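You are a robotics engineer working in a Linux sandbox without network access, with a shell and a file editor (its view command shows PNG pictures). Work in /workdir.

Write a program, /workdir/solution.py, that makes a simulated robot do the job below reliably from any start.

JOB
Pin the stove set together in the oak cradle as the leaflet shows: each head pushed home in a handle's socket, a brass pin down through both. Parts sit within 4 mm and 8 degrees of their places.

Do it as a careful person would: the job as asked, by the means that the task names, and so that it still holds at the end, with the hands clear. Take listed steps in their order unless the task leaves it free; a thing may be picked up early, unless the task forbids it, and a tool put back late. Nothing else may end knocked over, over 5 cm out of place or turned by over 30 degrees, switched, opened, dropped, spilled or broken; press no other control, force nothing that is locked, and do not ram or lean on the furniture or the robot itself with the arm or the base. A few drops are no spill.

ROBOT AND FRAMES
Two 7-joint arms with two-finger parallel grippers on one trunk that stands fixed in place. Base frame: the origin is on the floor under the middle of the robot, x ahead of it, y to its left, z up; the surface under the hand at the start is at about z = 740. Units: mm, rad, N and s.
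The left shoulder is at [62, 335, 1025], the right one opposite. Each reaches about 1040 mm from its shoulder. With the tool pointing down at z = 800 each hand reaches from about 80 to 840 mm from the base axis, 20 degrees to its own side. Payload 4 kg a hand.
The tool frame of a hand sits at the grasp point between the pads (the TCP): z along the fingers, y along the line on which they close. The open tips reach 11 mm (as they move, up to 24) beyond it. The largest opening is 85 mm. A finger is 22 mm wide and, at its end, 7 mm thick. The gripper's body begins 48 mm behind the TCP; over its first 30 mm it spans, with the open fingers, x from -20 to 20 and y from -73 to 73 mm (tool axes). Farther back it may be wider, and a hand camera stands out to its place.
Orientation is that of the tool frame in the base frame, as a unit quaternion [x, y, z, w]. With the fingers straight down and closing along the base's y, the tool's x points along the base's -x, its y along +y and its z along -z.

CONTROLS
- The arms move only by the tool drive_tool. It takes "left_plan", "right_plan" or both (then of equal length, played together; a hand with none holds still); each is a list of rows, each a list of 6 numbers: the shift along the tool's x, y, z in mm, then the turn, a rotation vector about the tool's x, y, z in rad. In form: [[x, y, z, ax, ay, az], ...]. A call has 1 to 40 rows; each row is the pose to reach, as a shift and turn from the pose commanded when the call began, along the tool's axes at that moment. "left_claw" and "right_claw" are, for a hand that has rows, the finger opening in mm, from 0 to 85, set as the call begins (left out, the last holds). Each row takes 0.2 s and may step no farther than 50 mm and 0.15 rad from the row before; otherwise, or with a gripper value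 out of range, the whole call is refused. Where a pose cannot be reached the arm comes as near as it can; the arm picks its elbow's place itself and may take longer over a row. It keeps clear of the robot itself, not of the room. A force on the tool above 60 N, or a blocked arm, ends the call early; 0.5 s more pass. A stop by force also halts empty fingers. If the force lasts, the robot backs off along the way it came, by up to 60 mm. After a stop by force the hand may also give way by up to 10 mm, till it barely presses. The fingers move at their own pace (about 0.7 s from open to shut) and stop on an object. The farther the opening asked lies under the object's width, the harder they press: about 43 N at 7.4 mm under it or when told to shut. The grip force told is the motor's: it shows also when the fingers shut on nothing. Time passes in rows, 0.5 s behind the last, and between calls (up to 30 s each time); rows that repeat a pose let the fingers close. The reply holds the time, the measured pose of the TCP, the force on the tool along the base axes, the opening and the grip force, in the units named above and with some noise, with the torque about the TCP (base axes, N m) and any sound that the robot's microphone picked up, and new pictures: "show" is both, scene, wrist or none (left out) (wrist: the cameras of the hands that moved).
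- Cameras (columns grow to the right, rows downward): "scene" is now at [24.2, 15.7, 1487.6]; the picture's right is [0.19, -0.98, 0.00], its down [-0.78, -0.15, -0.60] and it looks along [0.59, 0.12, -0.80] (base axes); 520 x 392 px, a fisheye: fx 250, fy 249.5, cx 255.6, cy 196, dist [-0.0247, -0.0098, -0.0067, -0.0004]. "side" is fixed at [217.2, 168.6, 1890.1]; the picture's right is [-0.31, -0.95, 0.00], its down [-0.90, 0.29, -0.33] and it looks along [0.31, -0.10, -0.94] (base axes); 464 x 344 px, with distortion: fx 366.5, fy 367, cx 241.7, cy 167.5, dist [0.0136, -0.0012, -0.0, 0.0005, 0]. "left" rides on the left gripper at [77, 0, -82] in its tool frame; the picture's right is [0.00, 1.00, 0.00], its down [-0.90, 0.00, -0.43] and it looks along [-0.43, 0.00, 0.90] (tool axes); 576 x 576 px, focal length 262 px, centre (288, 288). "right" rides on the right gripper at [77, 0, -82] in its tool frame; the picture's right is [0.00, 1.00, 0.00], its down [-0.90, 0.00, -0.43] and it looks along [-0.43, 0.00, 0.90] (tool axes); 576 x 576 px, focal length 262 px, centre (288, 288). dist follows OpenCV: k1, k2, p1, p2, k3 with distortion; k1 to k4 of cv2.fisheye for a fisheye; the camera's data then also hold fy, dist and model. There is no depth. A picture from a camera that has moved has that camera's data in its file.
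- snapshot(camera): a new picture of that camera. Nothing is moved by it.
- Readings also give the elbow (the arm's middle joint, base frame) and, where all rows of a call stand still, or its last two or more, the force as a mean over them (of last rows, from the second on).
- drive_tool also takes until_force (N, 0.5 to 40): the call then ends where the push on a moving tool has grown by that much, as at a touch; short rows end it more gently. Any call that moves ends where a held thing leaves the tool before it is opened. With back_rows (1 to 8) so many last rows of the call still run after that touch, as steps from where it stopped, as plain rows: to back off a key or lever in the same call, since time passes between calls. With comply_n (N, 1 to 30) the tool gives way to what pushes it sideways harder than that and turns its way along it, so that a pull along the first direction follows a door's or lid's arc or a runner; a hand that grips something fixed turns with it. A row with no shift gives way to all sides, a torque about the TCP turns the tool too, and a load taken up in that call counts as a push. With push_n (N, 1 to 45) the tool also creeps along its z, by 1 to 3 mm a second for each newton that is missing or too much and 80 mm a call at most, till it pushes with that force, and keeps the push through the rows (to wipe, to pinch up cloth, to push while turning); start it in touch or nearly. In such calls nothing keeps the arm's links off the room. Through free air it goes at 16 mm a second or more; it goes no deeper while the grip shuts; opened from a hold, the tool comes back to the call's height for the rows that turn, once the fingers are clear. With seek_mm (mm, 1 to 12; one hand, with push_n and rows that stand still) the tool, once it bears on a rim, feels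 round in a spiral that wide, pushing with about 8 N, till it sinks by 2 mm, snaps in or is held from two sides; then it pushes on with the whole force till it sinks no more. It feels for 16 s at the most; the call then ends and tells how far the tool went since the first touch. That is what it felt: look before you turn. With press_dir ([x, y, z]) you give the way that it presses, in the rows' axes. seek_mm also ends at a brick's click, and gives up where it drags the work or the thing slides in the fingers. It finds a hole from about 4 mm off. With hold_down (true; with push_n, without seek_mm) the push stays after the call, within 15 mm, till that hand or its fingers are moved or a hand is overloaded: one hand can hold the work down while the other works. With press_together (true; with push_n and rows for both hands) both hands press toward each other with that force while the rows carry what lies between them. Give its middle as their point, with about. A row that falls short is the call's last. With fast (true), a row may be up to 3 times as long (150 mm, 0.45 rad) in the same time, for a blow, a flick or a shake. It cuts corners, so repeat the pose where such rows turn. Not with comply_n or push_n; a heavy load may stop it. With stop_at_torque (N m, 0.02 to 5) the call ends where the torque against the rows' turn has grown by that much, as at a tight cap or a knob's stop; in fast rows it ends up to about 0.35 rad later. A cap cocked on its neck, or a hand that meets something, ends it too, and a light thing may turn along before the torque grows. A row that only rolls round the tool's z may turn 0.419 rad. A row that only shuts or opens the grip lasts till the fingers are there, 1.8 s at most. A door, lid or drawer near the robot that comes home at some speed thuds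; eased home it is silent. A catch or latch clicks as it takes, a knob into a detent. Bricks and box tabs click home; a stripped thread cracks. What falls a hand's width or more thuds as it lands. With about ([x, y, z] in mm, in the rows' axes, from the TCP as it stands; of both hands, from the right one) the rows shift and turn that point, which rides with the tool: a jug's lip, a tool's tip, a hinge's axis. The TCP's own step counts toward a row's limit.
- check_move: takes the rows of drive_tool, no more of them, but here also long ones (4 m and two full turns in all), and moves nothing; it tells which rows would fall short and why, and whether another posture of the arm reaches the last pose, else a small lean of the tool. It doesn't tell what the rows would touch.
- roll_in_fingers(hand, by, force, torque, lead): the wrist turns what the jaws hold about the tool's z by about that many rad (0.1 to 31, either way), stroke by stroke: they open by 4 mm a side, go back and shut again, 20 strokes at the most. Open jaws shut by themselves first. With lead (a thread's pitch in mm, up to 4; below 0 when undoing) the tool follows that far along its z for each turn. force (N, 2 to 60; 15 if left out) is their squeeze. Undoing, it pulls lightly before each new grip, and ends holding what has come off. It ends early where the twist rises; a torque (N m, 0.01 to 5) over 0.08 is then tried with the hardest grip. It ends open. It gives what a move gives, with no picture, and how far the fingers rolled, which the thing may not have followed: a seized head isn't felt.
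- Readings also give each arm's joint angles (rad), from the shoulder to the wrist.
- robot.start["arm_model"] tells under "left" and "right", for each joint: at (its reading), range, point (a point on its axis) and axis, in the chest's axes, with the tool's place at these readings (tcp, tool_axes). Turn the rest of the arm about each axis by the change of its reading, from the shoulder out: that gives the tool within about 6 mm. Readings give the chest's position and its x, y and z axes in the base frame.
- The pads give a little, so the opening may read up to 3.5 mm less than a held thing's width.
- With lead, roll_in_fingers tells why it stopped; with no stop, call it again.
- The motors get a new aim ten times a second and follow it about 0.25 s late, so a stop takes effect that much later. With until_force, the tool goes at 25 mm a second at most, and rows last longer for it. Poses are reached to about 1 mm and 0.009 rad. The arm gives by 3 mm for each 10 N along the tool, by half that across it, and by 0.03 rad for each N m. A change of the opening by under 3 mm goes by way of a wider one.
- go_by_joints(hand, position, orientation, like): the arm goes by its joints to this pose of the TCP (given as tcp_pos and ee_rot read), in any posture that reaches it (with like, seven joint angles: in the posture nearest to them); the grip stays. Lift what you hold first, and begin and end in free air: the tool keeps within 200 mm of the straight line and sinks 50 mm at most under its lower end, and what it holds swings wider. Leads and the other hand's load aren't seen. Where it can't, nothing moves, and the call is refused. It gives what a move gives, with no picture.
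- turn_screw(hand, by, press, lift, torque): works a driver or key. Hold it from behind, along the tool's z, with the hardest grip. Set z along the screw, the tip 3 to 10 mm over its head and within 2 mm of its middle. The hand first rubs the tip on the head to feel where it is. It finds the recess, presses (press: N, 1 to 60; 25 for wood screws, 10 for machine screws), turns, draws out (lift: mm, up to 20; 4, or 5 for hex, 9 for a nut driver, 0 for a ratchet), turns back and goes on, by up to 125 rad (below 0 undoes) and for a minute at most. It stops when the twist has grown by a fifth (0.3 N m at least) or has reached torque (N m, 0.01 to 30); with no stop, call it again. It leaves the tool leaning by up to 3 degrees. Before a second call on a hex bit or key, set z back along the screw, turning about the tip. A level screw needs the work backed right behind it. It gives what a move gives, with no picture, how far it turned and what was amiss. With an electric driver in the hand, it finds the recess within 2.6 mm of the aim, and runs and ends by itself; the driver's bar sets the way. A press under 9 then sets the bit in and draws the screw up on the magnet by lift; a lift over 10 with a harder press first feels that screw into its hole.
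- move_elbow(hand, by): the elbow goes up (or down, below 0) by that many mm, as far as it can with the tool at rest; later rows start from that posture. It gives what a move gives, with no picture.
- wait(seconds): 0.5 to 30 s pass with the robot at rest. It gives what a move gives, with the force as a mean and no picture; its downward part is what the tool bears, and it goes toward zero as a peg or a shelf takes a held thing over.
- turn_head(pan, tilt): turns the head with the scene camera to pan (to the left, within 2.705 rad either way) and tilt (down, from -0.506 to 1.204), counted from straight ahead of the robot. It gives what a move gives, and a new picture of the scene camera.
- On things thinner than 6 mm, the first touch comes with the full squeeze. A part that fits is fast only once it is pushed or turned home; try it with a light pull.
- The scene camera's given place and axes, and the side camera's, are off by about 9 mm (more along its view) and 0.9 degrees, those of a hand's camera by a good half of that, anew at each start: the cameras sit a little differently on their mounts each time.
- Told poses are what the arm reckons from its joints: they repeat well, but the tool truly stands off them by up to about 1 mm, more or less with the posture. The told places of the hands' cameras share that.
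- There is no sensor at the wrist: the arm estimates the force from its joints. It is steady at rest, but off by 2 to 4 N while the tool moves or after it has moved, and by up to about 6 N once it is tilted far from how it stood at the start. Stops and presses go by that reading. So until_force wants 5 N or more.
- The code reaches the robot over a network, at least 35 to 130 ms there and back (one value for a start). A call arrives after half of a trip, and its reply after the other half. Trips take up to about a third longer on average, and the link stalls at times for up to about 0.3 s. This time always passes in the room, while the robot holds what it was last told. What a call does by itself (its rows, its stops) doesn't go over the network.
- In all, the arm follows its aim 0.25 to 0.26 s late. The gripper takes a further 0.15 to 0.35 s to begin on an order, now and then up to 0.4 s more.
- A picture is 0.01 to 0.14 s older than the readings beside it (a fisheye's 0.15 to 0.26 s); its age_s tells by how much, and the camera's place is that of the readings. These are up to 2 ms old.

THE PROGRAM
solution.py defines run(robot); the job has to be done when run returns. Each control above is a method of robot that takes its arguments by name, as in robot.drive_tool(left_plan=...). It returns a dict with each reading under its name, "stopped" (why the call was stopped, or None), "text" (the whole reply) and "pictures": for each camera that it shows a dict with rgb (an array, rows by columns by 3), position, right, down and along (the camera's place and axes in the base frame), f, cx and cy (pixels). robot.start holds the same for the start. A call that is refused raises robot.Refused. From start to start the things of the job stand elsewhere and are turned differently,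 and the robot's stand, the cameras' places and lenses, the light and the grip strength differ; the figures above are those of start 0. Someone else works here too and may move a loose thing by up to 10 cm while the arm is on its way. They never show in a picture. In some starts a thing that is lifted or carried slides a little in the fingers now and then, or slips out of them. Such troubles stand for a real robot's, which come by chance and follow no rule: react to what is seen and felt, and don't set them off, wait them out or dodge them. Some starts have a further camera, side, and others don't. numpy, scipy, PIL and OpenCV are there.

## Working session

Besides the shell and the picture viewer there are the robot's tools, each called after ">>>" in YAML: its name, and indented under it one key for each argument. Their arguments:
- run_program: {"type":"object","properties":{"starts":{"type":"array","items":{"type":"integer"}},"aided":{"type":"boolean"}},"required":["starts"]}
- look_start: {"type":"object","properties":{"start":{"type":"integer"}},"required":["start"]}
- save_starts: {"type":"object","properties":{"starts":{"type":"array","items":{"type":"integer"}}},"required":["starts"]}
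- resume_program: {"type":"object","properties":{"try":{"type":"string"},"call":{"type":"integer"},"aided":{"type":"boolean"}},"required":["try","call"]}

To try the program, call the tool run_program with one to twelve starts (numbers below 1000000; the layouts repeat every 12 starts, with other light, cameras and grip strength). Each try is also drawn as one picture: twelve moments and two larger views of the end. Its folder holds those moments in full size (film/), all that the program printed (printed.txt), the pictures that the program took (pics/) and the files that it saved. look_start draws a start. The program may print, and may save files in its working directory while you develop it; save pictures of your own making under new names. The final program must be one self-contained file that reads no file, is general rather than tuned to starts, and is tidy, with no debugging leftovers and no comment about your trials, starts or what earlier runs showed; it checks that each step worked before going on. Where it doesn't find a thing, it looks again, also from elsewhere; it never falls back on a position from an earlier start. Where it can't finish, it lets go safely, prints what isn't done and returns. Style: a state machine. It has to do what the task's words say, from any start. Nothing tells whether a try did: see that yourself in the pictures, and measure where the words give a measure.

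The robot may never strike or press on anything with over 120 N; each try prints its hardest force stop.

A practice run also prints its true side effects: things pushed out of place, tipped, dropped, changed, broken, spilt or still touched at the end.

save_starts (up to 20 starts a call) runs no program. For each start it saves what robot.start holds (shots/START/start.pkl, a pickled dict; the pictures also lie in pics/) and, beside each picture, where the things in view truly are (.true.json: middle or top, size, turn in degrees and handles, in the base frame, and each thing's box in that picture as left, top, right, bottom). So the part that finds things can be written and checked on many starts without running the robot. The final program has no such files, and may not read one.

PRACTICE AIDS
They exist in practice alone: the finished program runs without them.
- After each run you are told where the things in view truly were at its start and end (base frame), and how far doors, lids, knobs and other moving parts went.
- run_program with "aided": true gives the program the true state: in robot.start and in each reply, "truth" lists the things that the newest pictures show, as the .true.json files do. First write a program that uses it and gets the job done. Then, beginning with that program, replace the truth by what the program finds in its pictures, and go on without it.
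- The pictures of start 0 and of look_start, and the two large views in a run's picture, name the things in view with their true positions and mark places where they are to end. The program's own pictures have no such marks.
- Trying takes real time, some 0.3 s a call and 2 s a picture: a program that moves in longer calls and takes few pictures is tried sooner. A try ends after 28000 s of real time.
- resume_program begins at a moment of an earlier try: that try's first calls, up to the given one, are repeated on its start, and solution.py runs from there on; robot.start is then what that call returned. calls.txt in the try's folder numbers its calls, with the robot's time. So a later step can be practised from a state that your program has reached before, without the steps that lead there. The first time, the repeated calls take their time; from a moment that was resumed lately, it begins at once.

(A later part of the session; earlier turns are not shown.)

```bash
cd /workdir && wc -l src/*.py && cat build.sh && cat src/00_head.py src/10_geometry.py src/30_models.py
```

```text
   17 src/00_head.py
   59 src/10_geometry.py
  146 src/20_shapes.py
  190 src/30_models.py
  161 src/35_arm.py
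  177 src/40_view.py
  102 src/45_find.py
  175 src/50_scene.py
  290 src/60_plan.py
  364 src/70_job.py
 1681 total
#!/bin/bash
# build.sh [extra files]: concatenates src/*.py (+ extras) into solution.py
cd /workdir; cat src/*.py "$@" > solution.py; python3 -m py_compile solution.py
"""Pin the stove set together in its cradle: three handles, broom, shovel, poker, three pins.

The hand cameras find the things by colour and outline, and place them exactly by fitting the
edges of their models. A state machine (Job) takes the leaflet's steps one by one.
"""
from collections import Counter
from copy import copy
from dataclasses import dataclass, replace
from enum import Enum, auto
from functools import cache, cached_property
from itertools import islice, product

import cv2
import numpy as np
from scipy.spatial import ConvexHull
from scipy.spatial.transform import Rotation

# ---------------------------------------------------------------- geometry

EX, EY, EZ = np.eye(3)


def unit(v):
    v = np.asarray(v, float)
    return v / np.maximum(np.linalg.norm(v, axis=-1, keepdims=True), 1e-9)


def turn(axis, degrees):
    return Rotation.from_rotvec(unit(axis) * np.radians(degrees)).as_matrix()


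def frame(position=(0, 0, 0), rotation=np.eye(3)):
    pose = np.eye(4)
    pose[:3, :3], pose[:3, 3] = rotation, position
    return pose


def twist(six):
    """The pose that a shift (mm) and a rotation vector (rad) describe."""
    return frame(six[:3], Rotation.from_rotvec(six[3:6]).as_matrix())


def untwist(pose):
    return np.r_[pose[:3, 3], Rotation.from_matrix(pose[:3, :3]).as_rotvec()]


def inverse(pose):
    return frame(-pose[:3, :3].T @ pose[:3, 3], pose[:3, :3].T)


def apply(pose, points):
    return np.asarray(points, float) @ pose[:3, :3].T + pose[:3, 3]


def shifted(pose, by):
    return frame(by) @ pose


def heading(vector):
    return np.degrees(np.arctan2(vector[1], vector[0]))


def wrap(degrees):
    return (degrees + 180.0) % 360.0 - 180.0


def angle_between(a, b):
    return np.degrees(np.arccos(np.clip(unit(a) @ unit(b), -1, 1)))


def gap(a, b):
    """Distance (mm) and angle (degrees) between two poses."""
    six = untwist(inverse(a) @ b)
    return np.linalg.norm(six[:3]), np.degrees(np.linalg.norm(six[3:]))


# ---------------------------------------------------------------- the things
# A part's frame sits in its pin hole, x toward the end that is joined, z up.
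# The cradle's frame sits on the table under the middle lane's pin, y toward the heads.

TABLE_Z = 740.0
LANE_X = {"broom": 104.4, "shovel": 0.0, "poker": -83.1}
AXIS_HEIGHT = 46.0
MOUTH_X = 20.4
RING_X = -190.0
PLUG_END = 18.2
PIN_POINT = 45.4
BLOCK_HOLES = (-44.2, 0.0, 44.2)
PIN_HEIGHT = {"block": 49.7, "socket": 67.6}
UPRIGHT = frame(rotation=turn(EY, -90))
POINT_DOWN = turn(EY, 90)


def make_plate(spacing):
    return Shape(spacing).box((-113, 147), (-219, 146), (0, 11.9))


def make_cradle():
    s = make_plate(4.0)
    rests = {"broom": (34, 33.7), "shovel": (29.9, 33.8), "poker": (15.8, 40.0)}
    for lane, x in LANE_X.items():
        s.box((x - 20.8, x + 20.8), (-211.5, -176.7), (11.9, 41.8))
        s.rod([(41.8, 11.4), (49.4, 11.4), (56.6, 7.1)], frame((x, -189.7, 0)) @ UPRIGHT, sides=16)
        for ys in ((-18.9, -7.1), (7.1, 18.9)):
            s.box((x - 16.8, x + 16.8), ys, (11.9, 30.5), ends=(False, False))
            post = ((16.8, 11.9), (25.4, 11.9), (25.4, 51.7), (20.6, 51.7), (16.8, 46.5))
            for side in (1, -1):
                s.loft([[(x + side * a, y, z) for a, z in post] for y in ys])
        half, top = rests[lane]
        rest = ((95.2, 11.9), (139.2, 11.9), (139.2, top - 3.7), (131.6, top), (95.2, top))
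        s.loft([[(a, y, z) for y, z in rest] for a in (x - half, x + half)])
    for x in (-40.8, 52.1):
        for y in (-149.3, 61.0):
            s.mark(circle((x, y, 12.9), 4.8), EZ)
    return s


def make_handle():
    s = Shape().rod([(MOUTH_X, 15.6), (-18.3, 15.6), (-28.2, 13.6), (-43, 7.2)], ends=(True, False))
    for xs in ((-107, -43), (-176, -157)):
        s.box(xs, (-5.8, 5.8), (-5.8, 5.8), ends=(False, False))
    s.rod([(-157, 7.8), (-107, 7.8)], sides=12, ends=(False, False))
    s.tube(circle((RING_X, 0, 0), 16.5, 16)[1:], [4.0] * 15, ends=(False, False))
    s.mark(circle((0, 0, MOUTH_X), 13.4, 16)[:, [2, 0, 1]], EX)
    cross_holes(s, 0, circle((0, 0, 0), 2.9), 15.6)
    return s


def make_plug():
    s = Shape().rod([(PLUG_END, 9.4), (15.4, 12), (-21.3, 12), (-28.8, 7.3)])
    cross_holes(s, 0, circle((0, 0, 0), 3.1), 12)
    return s


def make_poker():
    s = make_plug()
    s.loft([[(x, -w, -w), (x, w, -w), (x, w, w), (x, -w, w)]
            for x, w in ((-28.8, 5.5), (-141.6, 5.5), (-170, 1.8))], ends=(False, True))
    hook = [(-133.5, 5, 0), (-133.5, 15.4, 0), (-128.7, 24.5, 0), (-121.2, 30, 0), (-109.6, 32.2, 0)]
    return s.tube(hook, [3.5, 3.6, 3.2, 2.8, 1.3], ends=(False, True))


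def make_shovel():
    s = make_plug().box((-67.1, -28.8), (-6.5, 6.5), (-6.5, 6.5), ends=(False, False))
    return s.loft([[(x, -w, -11.7), (x, w, -11.7), (x, w, z), (x, -w, z)]
                   for x, w, z in ((-67.1, 33.4, 9.7), (-129, 38.8, 2.6), (-166.7, 42.1, -10.5))])


def make_broom():
    s = Shape().rod([(17.2, 11.2), (14.9, 12), (-35, 12), (-50, 14.4, 12), (-67, 20.1, 12),
                     (-86, 26.8, 11), (-125, 37.8, 10.4), (-173, 49, 9.8)])
    rim = 3.1 * np.array([(1, 1, 0), (1, 0, 0), (1, -1, 0), (0, -1, 0),
                          (-1, -1, 0), (-1, 0, 0), (-1, 1, 0), (0, 1, 0)])
    cross_holes(s, 0, rim, 12)
    band = circle((0, 0, 0), 12.3, 16)[:, [2, 0, 1]]
    for x in (13.8, 9.4, -11.2, -15.6, -27.2, -31.6):
        s.mark(band + x * EX, unit(band))
    return s


def make_pin():
    """The pin's frame sits in the middle of its head, x toward the point."""
    return Shape(2.0).rod([(-7.5, 4.6), (-4.4, 6.5), (5.4, 6.5), (6.3, 5.5), (6.35, 2.5),
                           (39.3, 2.5), (PIN_POINT, 0.9)], sides=16)


def make_block():
    return Shape().box((-62, 62), (-13.5, 13.5), (0, 30))


def make_leaflet():
    """The leaflet on its stand; its frame sits in the middle of its foot."""
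    return Shape(8.0).loft([[(0, y, 0), (193, y, 0), (134, y, 265)] for y in (-210, 210)])


def make_walls():
    """The walls behind the table and to its right, about their corner."""
    return Shape(50.0).box((0, 100), (-100, 1400), (0, 700)).box((-850, 0), (-100, 0), (0, 700))


def pad_reach(opening):
    """How far the pads' ends stand beyond the TCP."""
    return np.interp(opening, [0, 12, 24, 40, 60, 85], [21.0, 20.8, 20.2, 18.4, 15.0, 8.7])


def finger_reach(opening):
    """How far beyond the TCP the finger tips touch."""
    return pad_reach(opening) + 3.2


def make_pads(opening):
    s, tip = Shape(2.0, maskable=False), pad_reach(opening)
    for side in (1, -1):
        s.box((-11, 11), sorted((side * opening / 2, side * (opening / 2 + 6.5))), (tip - 37.5, tip))
    return s


@cache
def make_hand(opening):
    """Fingers, gripper, cameras and wrist in the tool's frame."""
    s, tip, inner = Shape(5.0), finger_reach(opening), opening / 2
    for side in (1, -1):
        finger = ((inner, tip), (inner + 7, tip), (inner + 15, tip - 12), (inner + 15, tip - 40), (inner, tip - 40))
        s.loft([[(x, side * y, z) for y, z in finger] for x in (-11, 11)])
    s.loft([[(-20, -y, z), (20, -y, z), (20, y, z), (-20, y, z)]
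            for y, z in ((inner + 26, tip - 40), (73, -48), (73, -78))])
    s.rod([(-330, 47), (-78, 47)], UPRIGHT, sides=12)
    return s.box((60, 97), (-17, 17), (-104, -64)).box((30, 88), (-50, 50), (-180, -130))


@dataclass(frozen=True)
class Place:
    """A place on a part for the fingers."""
    x: float
    width: float
    depth: float              # how far under the part's axis they reach
    rounded: bool = False     # a square shank rolls to suit the fingers, a round one does not
    cost: float = 0.0


@dataclass(eq=False)
class Kind:
    """What is known about one sort of thing."""
    name: str
    shape: Shape
    material: str
    height: float             # of its frame when it lies on the table
    pitch: float = 0.0        # degrees that its x then points downward
    places: tuple = ()
    camera_side: float = 180  # 180 puts the hand's camera toward its x, 0 away from it
    side: str = "left"        # the arm that usually takes it

    def lying(self, x, y, yaw, level=TABLE_Z):
        return frame((x, y, level + self.height), turn(EZ, yaw) @ turn(EY, self.pitch))

    @property
    def lead(self):
        """The point that has to find its way in: a handle's ring, a head's plug, a pin's point."""
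        return frame(({HANDLE: RING_X, PIN: PIN_POINT}.get(self, PLUG_END), 0, 0))

    def restrict(self, leeway):
        """The leeway for a fit, less the turn of a pin about itself, which doesn't show."""
        return leeway[:3] + (0,) + leeway[4:] if self is PIN else leeway


CRADLE = Kind("cradle", make_cradle(), "oak", 0.0)
BLOCK = Kind("pin block", make_block(), "oak", 0.0)
PLUG = Place(-3, 24, 8, True, 6)
HANDLE = Kind("handle", make_handle(), "iron", 17.0, -3.4,
              (Place(-80, 11.6, 8.5), Place(-92, 11.6, 8.5, cost=1), Place(-64, 11.6, 8.5, cost=2),
               Place(-125, 15, 7, True, 6), Place(-5, 31, 9, True, 8)), camera_side=0, side="right")
BROOM = Kind("broom head", make_broom(), "straw", 12.3, 0.0,
             (Place(-33, 26, 10.8, True), Place(-37, 26, 10.8, True, 1), Place(-24, 26, 10.8, True, 2), PLUG))
SHOVEL = Kind("shovel head", make_shovel(), "iron", 12.2, 0.0, (Place(-48, 13, 9), PLUG))
POKER = Kind("poker head", make_poker(), "iron", 13.3, -3.4,
             (Place(-42, 11, 6.5), Place(-62, 11, 6.5, cost=1), Place(-85, 11, 5.5, cost=5), PLUG))
PIN = Kind("pin", make_pin(), "brass", 6.5, 7.0,
           (Place(0, 12.5, 5.3, True), Place(-6, 12.5, 5.3, True, 4),
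            Place(20, 5, 3, True, 6), Place(38, 5, 1, True, 8)), side="right")
HEADS = {"broom": BROOM, "shovel": SHOVEL, "poker": POKER}

# The leaflet's steps: what goes into which lane of the cradle.
STEPS = ([(HANDLE, lane) for lane in LANE_X] + [(HEADS[lane], lane) for lane in LANE_X]
         + [(PIN, lane) for lane in LANE_X])
```

```bash
cd /workdir && cat src/35_arm.py src/50_scene.py
```

```text
# ---------------------------------------------------------------- the arms

TOOL_DOWN = np.diag([-1.0, 1.0, -1.0])
CAMERA_IN_TOOL = frame((77, 0, -82), turn(EY, -25.55) @ turn(EZ, 90))


def tool_rotation(yaw, lean=0.0, toward=0.0):
    """Fingers down and turned by yaw, then leaning their tips toward a compass direction."""
    return turn(turn(EZ, toward) @ EY, -lean) @ turn(EZ, yaw) @ TOOL_DOWN


class Kinematics:
    """The arm as shoulder, elbow and wrist, with the elbow kept high."""

    def __init__(self, model, chest):
        points, axes = np.array(model["point"], float), unit(model["axis"])
        tcp, tool = np.array(model["tcp"], float), np.array(model["tool_axes"], float).T
        for j, angle in enumerate(model["at"]):
            back = Rotation.from_rotvec(-axes[j] * angle).as_matrix()
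            points[j + 1:] = (points[j + 1:] - points[j]) @ back.T + points[j]
            axes[j + 1:] = axes[j + 1:] @ back.T
            tcp, tool = back @ (tcp - points[j]) + points[j], back @ tool
        self.signs = np.sign(axes.sum(axis=1))
        self.tool = tool
        self.shoulder = np.r_[points[0, :2], points[1, 2]] + chest
        self.lengths = np.diff([points[1, 2], points[3, 2], points[5, 2], tcp[2]])
        self.limits = np.array(model["range"], float)
        self.inward = -np.sign(self.shoulder[1])

    def wrist(self, pose):
        return pose[:3, 3] - self.lengths[2] * pose[:3, 2]

    def slack(self, pose):
        """How many mm the arm could still stretch at this pose."""
        return self.lengths[:2].sum() - np.linalg.norm(self.wrist(pose) - self.shoulder)

    def forward(self, joints):
        """The tool's pose and the elbow's place."""
        rotation, places = np.eye(3), [self.shoulder]
        for j, angle in enumerate(np.degrees(joints) * self.signs):
            rotation = rotation @ turn(EY if j % 2 else EZ, angle)
            if j % 2:
                places.append(places[-1] + self.lengths[j // 2] * rotation[:, 2])
        return frame(places[3], rotation @ self.tool), places[1]

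    def posture(self, pose, swivels=(0, 12, -8, 25, 40)):
        """Joint angles that reach the pose with some room to spare, or None."""
        upper, fore = self.lengths[:2]
        line = self.wrist(pose) - self.shoulder
        span = np.linalg.norm(line)
        if not abs(upper - fore) + 100 < span < upper + fore - 6:
            return None
        ahead = line / span
        along = (upper ** 2 - fore ** 2 + span ** 2) / (2 * span)
        up = unit(EZ - ahead[2] * ahead)
        for swivel in np.radians(swivels):
            side = np.cos(swivel) * up + np.sin(swivel) * self.inward * np.cross(up, ahead)
            elbow = along * ahead + np.sqrt(upper ** 2 - along ** 2) * side
            rotation, angles = np.eye(3), []
            for limb in (elbow / upper, (line - elbow) / fore, pose[:3, 2]):
                local = limb @ rotation
                a, b = np.arctan2(local[1], local[0]), np.arccos(np.clip(local[2], -1, 1))
                ca, sa, cb, sb = np.cos(a), np.sin(a), np.cos(b), np.sin(b)
                rotation = rotation @ [[ca * cb, -sa, ca * sb], [sa * cb, ca, sa * sb], [-sb, 0, cb]]
                angles += [a, b]
            rest = rotation.T @ pose[:3, :3] @ self.tool.T
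            joints = np.r_[angles, np.arctan2(rest[1, 0], rest[0, 0])] * self.signs
            room = np.minimum(joints - self.limits[:, 0], self.limits[:, 1] - joints)
            if room.min() > 0.08 and joints[5] > 0.3 and abs(joints[4]) < 1.7:
                return joints
        return None


def between(a, b, share, extra_turn=0.0):
    """A pose on the way from a to b: a straight line, a turn about the vertical and a tilt."""
    change = b[:3, :3] @ a[:3, :3].T
    quat = Rotation.from_matrix(change).as_quat()
    yaw = wrap(np.degrees(2 * np.arctan2(quat[2], quat[3])))
    tilt = Rotation.from_matrix(turn(EZ, -yaw) @ change).as_rotvec()
    rotation = turn(EZ, (yaw + extra_turn) * share) @ Rotation.from_rotvec(tilt * share).as_matrix()
    return frame(a[:3, 3] + share * (b[:3, 3] - a[:3, 3]), rotation @ a[:3, :3])


def way(a, b, step, angle_step):
    """Poses from a to b that start and end gently, at most so many mm and degrees apart."""
    piece = gap(a, between(a, b, 0.05))
    needed = 20 * max(piece[0] / step, piece[1] / angle_step)
    count = int(np.ceil(needed)) + (2 if needed > 2 else 0) or 1
    steps = np.minimum(np.minimum(np.arange(count), np.arange(count)[::-1]) + 1.0, 3)
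    if needed <= 2:
        steps[:] = 1
    return [between(a, b, share) for share in np.cumsum(steps) / steps.sum()]


def backed(pose, distance):
    """A tool's pose, drawn back along its fingers."""
    return pose @ frame((0, 0, -distance))


class Arm:
    """One arm with its hand and camera: moves in the base frame and keeps the latest readings."""

    def __init__(self, robot, side):
        self.robot, self.side = robot, side
        self.reading = robot.start
        self.aim = self.pose       # the commanded pose; it lies ahead of the measured one while the hand pushes
        self.kinematics = Kinematics(robot.start["arm_model"][side], robot.start["chest position"])
        self.mount = CAMERA_IN_TOOL.copy()
        self.table_colour = None
        self.home = frame(self.kinematics.shoulder + (320, 30, -25), tool_rotation(180))

    def read(self, name):
        return np.array(self.reading[f"{self.side}_{name}"], float)

    @property
    def pose(self):
        return frame(self.read("tcp_pos"), Rotation.from_quat(self.read("ee_rot")).as_matrix())

    @property
    def opening(self):
        return float(self.read("grip_width"))

    def reaches(self, pose, slack=12):
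        steep = angle_between(pose[:3, 2], -EZ) < 62
        return steep and self.kinematics.slack(pose) >= slack and self.kinematics.posture(pose) is not None

    def look(self):
        return View(self.robot.snapshot(camera=self.side)["pictures"][self.side], self, self.opening)

    def follow(self, poses, **options):
        """Run through the poses; tells whether the hand got to their end."""
        while poses:
            turned = np.cumsum([gap(a, b)[1] for a, b in zip([self.aim] + poses, poses[:40])])
            count = int(np.sum(turned < 170))
            batch, poses = poses[:count], poses[count:]
            rows = [untwist(inverse(self.aim) @ pose).round(5).tolist() for pose in batch]
            self.reading = self.robot.drive_tool(**{f"{self.side}_plan": rows}, **options)
            distance, angle = gap(self.pose, batch[-1])
            self.aim = self.pose if self.reading["stopped"] or max(distance, angle) < 2.5 else batch[-1]
            if self.reading["stopped"] or distance > 10 or angle > 4:
                return False
        return True

    def move(self, pose, step=35.0, **options):
        return self.follow(way(self.aim, pose, step, 7.0) + [pose], **options)

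    def grip(self, opening):
        self.follow(way(self.aim, self.pose, 35, 7.0) + [self.pose] * 2, **{f"{self.side}_claw": float(opening)})

    def swing(self, pose):
        """Go by the joints; tells whether the hand got there."""
        try:
            self.reading = self.robot.go_by_joints(
                hand=self.side, position=pose[:3, 3].tolist(), like=self.kinematics.posture(pose).tolist(),
                orientation=Rotation.from_matrix(pose[:3, :3]).as_quat().tolist())
        except self.robot.Refused:
            return False
        self.aim = self.pose
        return not self.reading["stopped"]


# ---------------------------------------------------------------- the scene

# Leeways for model fits: mm along a thing's x, y and z, then degrees about them.
ON_TABLE = (6, 6, 1, 2, 1, 5)
ANYWHERE = (10, 10, 10, 20, 10, 8)
IN_FINGERS = (4, 1.5, 3, 3, 5, 1.5)
SLID_IN_FINGERS = (10, 1.5, 6, 6, 14, 1.5)
ON_CRADLE = (4, 3, 3, 6, 2, 2)
IN_SADDLES = (1.5, 1.2, 0.5, 1, 0.3, 0.5)
IN_SOCKET = (3, 1, 0.7, 5, 0.7, 1.5)
IN_HOLE = (3, 2.5, 2.5, 0, 1, 1)


class Part(Body):
    """A handle, head or pin."""

    def __init__(self, kind, pose):
        super().__init__(kind.shape, pose)
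        self.kind = kind
        self.lane = None       # the lane in which it has been seen to sit

    @property
    def standing(self):
        return self.pose[2, 0] < -0.8

    @property
    def on_table(self):
        return self.pose[2, 3] < TABLE_Z + self.kind.height + 3 and lowest(self.shape, self.pose) > TABLE_Z - 4

    @property
    def stray(self):
        """Whether it lies neither on the table nor in the block."""
        return not (self.on_table or self.standing and self.pose[2, 3] < TABLE_Z + 55)

    def leeway_at_rest(self, share=1.0):
        leeway = IN_HOLE if self.standing else ON_TABLE if self.on_table else ON_CRADLE
        return self.kind.restrict(tuple(share * value for value in leeway))


def find_cradle(views):
    score, x, y, yaw = TopView(views, "oak", TABLE_Z + 12, 3).best_match(CRADLE, range(-40, 41, 2))
    return Body(CRADLE.shape, CRADLE.lying(x, y, yaw), (15, 15, 0.3, 0.02, 0.02, 4)) if score > 0.55 else None


def calibrate(cradle, views):
    """Correct the cradle's pose and the cameras' mounts: by its plate's outline, then by all its edges."""
    arms = list(dict.fromkeys(view.arm for view in views))
    plate = copy(cradle)
    plate.shape = make_plate(8.0)
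    fit([(plate, stencil(view, "oak", holes=9)) for view in views], (30, 20, 12, 8, 5), arms)
    cradle.pose = plate.pose
    for view in views:
        view.free = view.beside_fingers()
    sightings = [(cradle, view) for view in views]
    fit(sightings, (8, 6, 4, 3), arms)
    pads = [(Body(make_pads(view.opening), view.tool), view) for view in views]
    fit(sightings + pads, (6, 4, 3, 2, 1.5), arms)


class Scene:
    """Where everything is believed to be."""

    def __init__(self, cradle, views):
        self.cradle = cradle
        top = TopView(views, "table", TABLE_Z, 4).outline()
        self.table = ConvexHull(top).equations
        corner = apply(inverse(cradle.pose), np.c_[top, np.full(len(top), TABLE_Z)])
        walls = Body(make_walls(), cradle.pose @ frame((corner[:, 0].max() + 5, corner[:, 1].min() - 5, 0)))
        leaflet = Body(make_leaflet(), cradle.pose @ frame((185, -15, 0)), (30, 30, 0.5, 0.1, 0.1, 5))
        fit([(leaflet, stencil(view, "iron", [cradle], 9)) for view in views], (40, 30, 20, 12, 8, 4), covers=[cradle])
        self.surroundings = [leaflet, walls]
        self.block = None
        self.parts = []

    def things(self, but=None):
        return [body for body in [self.cradle, self.block] + self.parts if body not in (None, but)]

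    def obstacles(self, but=None):
        return self.things(but) + self.surroundings

    def seat(self, kind, lane):
        """The pose in which a part belongs. Heads and pins follow the handle that lies in the lane."""
        if kind is HANDLE:
            return self.cradle.pose @ frame((LANE_X[lane], 0, AXIS_HEIGHT), turn(EZ, 90))
        socket = self.seated(HANDLE, lane).pose
        if kind is PIN:
            return socket @ frame((0, 0, PIN_HEIGHT["socket"] - AXIS_HEIGHT), turn(EZ, -90) @ POINT_DOWN)
        return socket @ frame(rotation=turn(EZ, 180))

    def seated(self, kind, lane):
        return next((part for part in self.parts if part.kind is kind and part.lane == lane), None)

    def offset(self, part, lane):
        """How far the part is from its seat: along its x (below 0: not yet there), across, and in degrees."""
        seat = self.seat(part.kind, lane)
        x, y, z = apply(inverse(seat), part.pose[:3, 3])
        return x, np.hypot(y, z), angle_between(seat[:3, 0], part.pose[:3, 0]) if part.kind is PIN else gap(seat, part.pose)[1]

    def sits(self, part, lane):
        along, across, angle = self.offset(part, lane)
        return (-3 if part.kind is HANDLE else -2.2) < along < 3.5 and across < 3.5 and angle < 6

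    def loose(self, kind):
        return [part for part in self.parts if part.kind is kind and part.lane is None]

    def missing(self):
        """The kinds of the parts whose places aren't known, those with the plainest outline first."""
        lacking = Counter(kind for kind, _ in STEPS) - Counter(part.kind for part in self.parts)
        return [kind for kind in (BROOM, SHOVEL, HANDLE, POKER, PIN) for _ in range(lacking[kind])]

    def free_holes(self):
        """The poses in which a pin can stand in the block."""
        holes = [self.block.pose @ frame((x, 0, PIN_HEIGHT["block"]), POINT_DOWN) for x in BLOCK_HOLES if self.block]
        return [hole for hole in holes if all(gap(hole, pin.pose)[0] > 10 for pin in self.loose(PIN))]

    def register(self, view):
        """Correct the view's pose, so that it shows the cradle where that is believed to be."""
        seen = Body(CRADLE.shape, self.cradle.pose, (3, 3, 2, 0.3, 0.3, 0.4))
        fit([(seen, view)], covers=self.parts)
        if seen.shown and seen.seen > 100:
            view.tool = self.cradle.pose @ inverse(seen.pose) @ view.tool

    def update(self, part, views, leeway):
        """Move the part to where the pictures show it; tells whether they do."""
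        seen = locate(part, views, part.kind.restrict(leeway), self.things(but=part))
        shown = seen.shown and (part.kind is not PIN or has_colour(seen, views, PIN.material))
        if shown:
            part.pose = seen.pose
        return shown

    def search(self, views, area=WORK_AREA):
        """Look whether the known parts are still in their places, then for the block and all missing parts."""
        for part in list(self.parts):
            seen = locate(part, views, part.leeway_at_rest(0.5), self.things(but=part))
            if seen.seen > 100 and not seen.shown:
                self.parts.remove(part)
        if self.block is None:
            found = self.match(BLOCK, views, area, 0)
            self.block = found if found.shown else None
        for kind in self.missing():
            fits = []
            for found in self.guesses(kind, views, area):
                if found.shown and has_colour(found, views, kind.material):
                    fits.append(found)
                    if found.support > 0.75:
                        break
            if fits:
                self.parts.append(Part(kind, max(fits, key=lambda found: found.support).pose))

    def guesses(self, kind, views, area):
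        """Fits of one kind of part: standing in a hole, lying on the table, then lying on the cradle."""
        if kind is PIN:
            sockets = [self.seat(PIN, lane) for lane in LANE_X
                       if self.seated(HANDLE, lane) and not self.seated(PIN, lane)]
            for hole in self.free_holes() + sockets:
                yield locate(Body(PIN.shape, hole), views, IN_HOLE, self.things())
        for level in (0, 12, 34):
            yield self.match(kind, views, area, level)

    def match(self, kind, views, area, level):
        """The best fit of a thing that lies about so many mm above the table."""
        known = self.surroundings[:1] + [body for body in self.things() if body.shape is not CRADLE.shape or not level]
        cell = 1.5 if kind is PIN else 2.5
        top = TopView(views, kind.material, TABLE_Z + level + max(kind.height, 6) + 24 * (kind is BLOCK), cell, area, known)
        top.clip(self.table)
        score, x, y, yaw = top.best_match(kind, range(0, 360, 10 if kind is PIN else 4))
        body = Body(kind.shape, kind.lying(x, y, yaw, TABLE_Z + level))
        if score < 0.25:
            return body
        leeway = kind.restrict(ANYWHERE if level else ON_TABLE)
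        if level:
            body = locate(body, [stencil(view, kind.material, known) for view in views], leeway, self.things(), (16, 12, 8, 5))
        return locate(body, views, leeway, self.things())
```

```bash
cd /workdir && cat src/60_plan.py
```

```text
# ---------------------------------------------------------------- planning

CARRY_HEIGHT = TABLE_Z + 85     # a carried part's lowest point; all things in the scene stay under it
TRAVEL_HEIGHT = TABLE_Z + 150   # the TCP's, when an arm goes by its joints
LOOK_OPENING = 70
ROLL_LIMIT = 2.85               # of the last joint, with a part in the hand
RUN_UP = 43.0                   # how far in front of its seat a head is lined up
MARGINS = (2.5, 2.5, 1, 0, -1.5)  # room around the fingers; less of it each time that no plan is found
TAIL_UP = frame(rotation=turn(EY, 1.2))


@dataclass(eq=False)
class Grip:
    """A way to take a part; both poses are the tool's, in the part's frame."""
    cost: float
    width: float
    opening: int
    take: np.ndarray    # with the fingers still open
    hold: np.ndarray    # once they have shut and turned the part to suit them

    @property
    def release(self):
        return round(self.width + 10)

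    def taken(self, pose):
        """Where a part at this pose is, once the fingers have shut."""
        return pose @ self.take @ inverse(self.hold)


@dataclass
class Plan:
    arm: Arm
    part: Part
    grip: Grip
    goal: np.ndarray    # the part's pose at the end
    lane: str = None    # None where it is only put down to be taken anew
    cost: float = 0.0


def lying_grip(kind, place, camera_side, pitch, roll, swivel, play):
    """The fingers across a lying part: pitched toward its x, rolled about it and swivelled about its z."""
    opening = round((place.width + 22 * np.sin(np.radians(abs(swivel)))) / np.cos(np.radians(swivel)) + play)
    level = turn(EY, -pitch) @ tool_rotation(kind.camera_side + camera_side)
    rotation = turn(EX, roll) @ level
    corners = np.array([(a, b * (width / 2 + 7), finger_reach(width))
                        for a in (11, -11) for b in (1, -1) for width in (opening, place.width)])
    back = (-place.depth - (corners @ rotation.T)[:, 2].min()) / -rotation[2, 2]
    beyond = finger_reach(place.width) - back
    cos, sin = np.cos(np.radians(pitch)), np.sin(np.radians(abs(pitch)))
    covered = 11 / cos + min(11 / cos, beyond / max(sin, 1e-6))
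    if beyond * cos + 11 * sin < min(3, place.width / 7) or covered < 10:
        return None
    middle = frame((place.x, 0, 0))
    hand = backed(frame((np.sign(pitch) * (11 / cos - covered / 2), 0, 0), level), back)
    rolled = frame(rotation=turn(EX, roll)) @ hand
    cost = (place.cost + abs(pitch) / 10 + abs(roll) / (5 if place.rounded else 2) + abs(swivel) / 5
            + 2 * (play < 12) + 8 * (camera_side != 0))
    return Grip(cost, place.width, opening, middle @ frame(rotation=turn(EZ, swivel)) @ rolled,
                middle @ (rolled if place.rounded and kind is not PIN else hand))


def standing_grip(lean, spin):
    """The fingers on the head of an upright pin."""
    width = PIN.places[0].width
    hand = frame(rotation=turn(EY, lean - 90) @ tool_rotation(180))
    hand = backed(hand, finger_reach(width) - 4.0 * np.cos(np.radians(lean)))
    return Grip(lean / 10, width, 30, frame(rotation=turn(EX, spin)) @ hand, hand)


@cache
def grips_for(kind, standing):
    """All ways to take a part, the easiest first."""
    if standing:
        grips = [standing_grip(*choice) for choice in product((0, 8, 15, 22, 29, 36), range(0, 360, 30))]
    else:
        pitches = (0, 5, 10, 16, 24, 32, 38, 44) if kind is not PIN else (0, 15, 30, 48, 55, 60)
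        choices = product(kind.places, (0, 180), both_ways(pitches), both_ways((0, 5, 10, 15, 20)), both_ways((0, 20, 35)), (18, 9))
        grips = [lying_grip(kind, *choice) for choice in choices]
    return sorted((grip for grip in grips if grip), key=lambda grip: grip.cost)


def both_ways(angles):
    return sorted({sign * angle for angle in angles for sign in (1, -1)}, key=abs)


def hover(pose):
    """Where the hand stands to look, before it goes in along its fingers."""
    return backed(pose, max(65, (TABLE_Z + 100 - pose[2, 3]) / -pose[2, 2]))


def raised(arm, pose):
    """A pose at the height for travel, drawn toward the shoulder as far as the arm needs it."""
    pose = shifted(pose, EZ * max(TRAVEL_HEIGHT - pose[2, 3], 0))
    inward = unit((arm.kinematics.shoulder - pose[:3, 3]) * (1, 1, 0))
    return shifted(pose, inward * max(14 - arm.kinematics.slack(pose), 0) * 1.3)


def viewpoint(arm, target, distance, yaw, obstacles):
    """A pose from which the hand's camera has the target in its middle, or None."""
    toward = heading(target - arm.kinematics.shoulder)
    for lean in range(0, 50, 5):
        rotation = tool_rotation(yaw, lean, toward)
        pose = frame(target - rotation @ (distance * unit((-0.12, 0, 1)) + CAMERA_IN_TOOL[:3, 3]), rotation)
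        if arm.reaches(pose, 20) and clearance(make_hand(85), pose, obstacles, 20) >= 20:
            return pose
    return None


def lifted(part, pose):
    return shifted(pose, EZ * max(CARRY_HEIGHT - lowest(part.shape, pose), 0))


def entry(part, goal, lane):
    """The pose over which a part is carried: its goal, or for a head the start of its run-up."""
    return goal @ frame((-RUN_UP, 0, 0)) @ TAIL_UP if lane and part.kind in HEADS.values() else goal


class Planner:
    """Finds grips and ways that the arms can reach and that touch nothing else."""

    def __init__(self, scene, arms):
        self.scene, self.arms = scene, arms
        self.margin = MARGINS[0]

    def swing_is_free(self, arm, pose):
        """Whether the hand stays clear of everything when the arm goes to the pose by its joints."""
        hand = make_hand(85)
        for joints in np.linspace(arm.read("joint angles"), arm.kinematics.posture(pose), 16)[1:-1]:
            passing = arm.kinematics.forward(joints)[0]
            if lowest(hand, passing) < CARRY_HEIGHT or clearance(hand, passing, self.scene.surroundings, 15) < 15:
                return False
        return True

    def passes(self, arm, pose, opening, bodies, margin):
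        """Whether the hand can go in to the pose along its fingers."""
        hand = make_hand(opening)
        return (all(clearance(hand, backed(pose, back), bodies, 5) >= margin for back in (0, 10, 25, 45))
                and arm.reaches(pose) and arm.reaches(hover(pose))
                and clearance(make_hand(LOOK_OPENING), hover(pose), bodies, 5) >= 4)

    def way_out(self, part, grip, pose):
        """How far along its x a part must be drawn, out of a socket or from under something, to be lifted."""
        others, hand = self.scene.obstacles(but=part), make_hand(round(grip.width))
        for shift in both_ways(range(0, 60, 6)):
            drawn = pose @ frame((shift, 0, 0))
            if (all(clearance(part.shape, shifted(drawn, up * EZ), others, 2) > (1 if shift else -1.5) for up in range(8, 56, 6))
                    and all(clearance(hand, shifted(pose, 3 * EZ) @ frame((x, 0, 0)) @ grip.hold, others, 2) > -1
                            for x in np.linspace(0, shift, 5)[1:] if shift)):
                return shift
        return None

    def can_take(self, arm, part, grip, margin=None):
        """The finger tips may come down to whatever the part lies on."""
        pose, above = part.pose @ grip.take, lifted(part, grip.taken(part.pose)) @ grip.hold
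        return (lowest(make_hand(grip.opening), pose) > TABLE_Z - 1 and arm.reaches(pose)
                and self.passes(arm, backed(pose, 3.5), grip.opening, self.scene.obstacles(), self.margin if margin is None else margin)
                and arm.reaches(above) and abs(arm.kinematics.posture(above)[6]) < ROLL_LIMIT
                and not (part.stray and self.margin > 2 and self.way_out(part, grip, grip.taken(part.pose)) is None))

    def can_put(self, arm, part, grip, goal, lane, margin=0.3):
        others, start = self.scene.obstacles(but=part), entry(part, goal, lane)
        hand = make_hand(round(grip.width))
        return (all(arm.reaches(pose @ grip.hold) for pose in (start, lifted(part, start)))
                and lowest(hand, goal @ grip.hold) > TABLE_Z - 2
                and self.passes(arm, goal @ grip.hold, grip.release, others, margin)
                and clearance(hand, start @ grip.hold, others, 5) >= margin)

    def route(self, arm, part, grip, start, end):
        """Tool poses that carry the part from over its start to over its end, or None."""
        start, end = lifted(part, start), lifted(part, end)
        hand, hold, room = make_hand(round(grip.width)), grip.hold, self.scene.surroundings
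        for bulge, extra_turn in product((0, 80, 160), (0, 360, -360)):
            middle = between(start, end, 0.5, extra_turn)
            middle = lifted(part, shifted(middle, bulge * unit((arm.kinematics.shoulder - middle[:3, 3]) * (1, 1, 0))))
            if abs(wrap(gap(start, middle)[1])) > 170:
                continue
            poses = way(start, middle, 30, 6) + way(middle, end, 30, 6) if bulge or extra_turn else way(start, end, 30, 6)
            postures = [arm.kinematics.posture(pose @ hold) for pose in [start] + poses]
            if any(joints is None for joints in postures):
                continue
            if np.abs(np.diff(postures, axis=0)).max() > 0.7 or np.abs(postures)[:, 6].max() > ROLL_LIMIT:
                continue
            if all(min(clearance(hand, pose @ hold, room, 10), clearance(part.shape, pose, room, 10)) > 4 for pose in poses):
                return [pose @ hold for pose in poses]
        return None

    def goals(self, part, grip, lane):
        """(cost, pose) for a part's seat: a handle may go in rolled, a pin turned about itself."""
        seat = self.scene.seat(part.kind, lane)
        if part.kind is HANDLE:
            return [(abs(roll) / 4, seat @ frame(rotation=turn(EX, roll))) for roll in (0, -6, -12, -16, -20, 8)]
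        if part.kind is PIN:
            facing = heading((seat @ grip.hold)[:3, 0]) - heading(-self.scene.cradle.pose[:3, 0])
            tips = apply(grip.hold, [(x, 0, finger_reach(grip.width)) for x in (-11, 11)])
            drop = max(2, tips[:, 0].max() - 4.5)      # the rest of the way it falls by itself
            return [(abs(spin) / 30, seat @ frame((-drop, 0, 0), turn(EX, facing + spin)))
                    for spin in (0, -15, 20, 45, -45, 70, -70, 90, -90)]
        return [(0, seat)]

    def choices(self, part):
        """(cost, arm, grip) within reach, the easiest first."""
        choices = [(grip.cost + 5 * (arm.side != part.kind.side), arm, grip)
                   for grip in grips_for(part.kind, part.standing)
                   for arm in self.arms if arm.kinematics.slack(part.pose @ grip.take) >= 12]
        return sorted(choices, key=lambda choice: choice[0])

    def seatings(self, part, lane, choices, spread):
        """Plans whose seat is within reach and free, up to a spread of costs, the easiest first."""
        plans = []
        for cost, arm, grip in choices:
            if cost > min((plan.cost for plan in plans), default=14) + spread:
                break
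            for extra, goal in self.goals(part, grip, lane):
                if self.can_put(arm, part, grip, goal, lane):
                    stretch = max(0, 30 - arm.kinematics.slack(goal @ grip.hold)) / 10
                    plans.append(Plan(arm, part, grip, goal, lane, cost + extra + stretch))
        return sorted(plans, key=lambda plan: plan.cost)

    def works(self, plan):
        arm, part, grip = plan.arm, plan.part, plan.grip
        return (self.can_take(arm, part, grip)
                and self.route(arm, part, grip, grip.taken(part.pose), entry(part, plan.goal, plan.lane)) is not None)

    def direct(self, part, lane, limit):
        """The easiest plan that takes the part straight to its seat."""
        choices = ((cost, arm, grip) for cost, arm, grip in self.choices(part) if cost < limit and self.can_take(arm, part, grip))
        plans = self.seatings(part, lane, choices, 2.5)
        if part.standing:
            plans.sort(key=lambda plan: plan.cost + gap(plan.grip.taken(part.pose), plan.goal)[1] / 200)
        return next((plan for plan in plans if self.works(plan)), None)

    def spots(self, part):
        """Poses in which the part can be put down with room around it, the nearest first."""
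        if part.kind is PIN and part.standing:
            yield from (hole @ frame(rotation=turn(EX, spin)) for hole in self.scene.free_holes() for spin in range(0, 360, 45))
        run_ups = Body(Shape(8.0).box((-113, 147), (146, 200), (0, 60)), self.scene.cradle.pose)
        others = self.scene.obstacles(but=part) + [run_ups]
        poses = [part.kind.lying(*spot) for spot in product(range(360, 860, 50), range(-480, 560, 50), range(0, 360, 45))]
        for pose in sorted(poses, key=lambda pose: np.dot(gap(part.pose, pose), (1, 0.7))):
            inside = outside(self.scene.table, apply(pose, part.shape.points)).max() < -20
            if inside and clearance(part.shape, pose, others, 35) >= 35:
                yield pose

    def put_aside(self, arm, part, grip, start):
        """A plan that puts the part down anywhere."""
        for spot in islice(self.spots(part), 200):
            if self.can_put(arm, part, grip, spot, None) and self.route(arm, part, grip, start, spot):
                return Plan(arm, part, grip, spot)
        return None

    def staged(self, part, lane):
        """A plan that puts the part where it can be taken with an easier grip."""
        takes = list(islice(((arm, grip) for _, arm, grip in self.choices(part) if self.can_take(arm, part, grip)), 8))
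        arm = next(arm for arm in self.arms if arm.side == part.kind.side)
        onward = self.seatings(part, lane, ((grip.cost, arm, grip) for grip in grips_for(part.kind, False)), 1)[:6]
        found = part.pose
        for spot in islice(self.spots(part), 500 if takes and onward else 0):
            part.pose = spot
            useful = any(self.works(plan) for plan in onward)
            part.pose = found
            for arm, grip in takes if useful else ():
                if self.can_put(arm, part, grip, spot, None) and self.route(arm, part, grip, grip.taken(found), spot):
                    return Plan(arm, part, grip, spot)
        plans = (self.put_aside(arm, part, grip, grip.taken(found)) for arm, grip in takes if part.stray)
        return next((plan for plan in plans if plan), None)

    def plan(self, kind, lane):
        """The next move that brings a part of this kind toward the lane, or None."""
        scene = self.scene
        if kind in HEADS.values():
            for other_lane, other in HEADS.items():
                for part in scene.loose(other) if other is not kind else ():
                    if clearance(kind.shape, scene.seat(kind, lane), [part], 18) < 18:
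                        return self.staged(part, other_lane)
        parts = scene.loose(kind)
        for candidates in ([part for part in parts if part.stray], [part for part in parts if not part.stray]):
            if plan := self.best_direct(candidates, lane, 9):
                return plan
            for part in candidates:
                if plan := self.staged(part, lane):
                    return plan
        return self.best_direct(parts, lane, 16)

    def best_direct(self, parts, lane, limit):
        """A part close beside the cradle goes first: it is harder to take once that fills up."""
        plans = [plan for part in parts if (plan := self.direct(part, lane, limit))]
        return min(plans, default=None,
                   key=lambda plan: plan.cost + clearance(plan.part.shape, plan.part.pose, [self.scene.cradle], 30) / 5)
```

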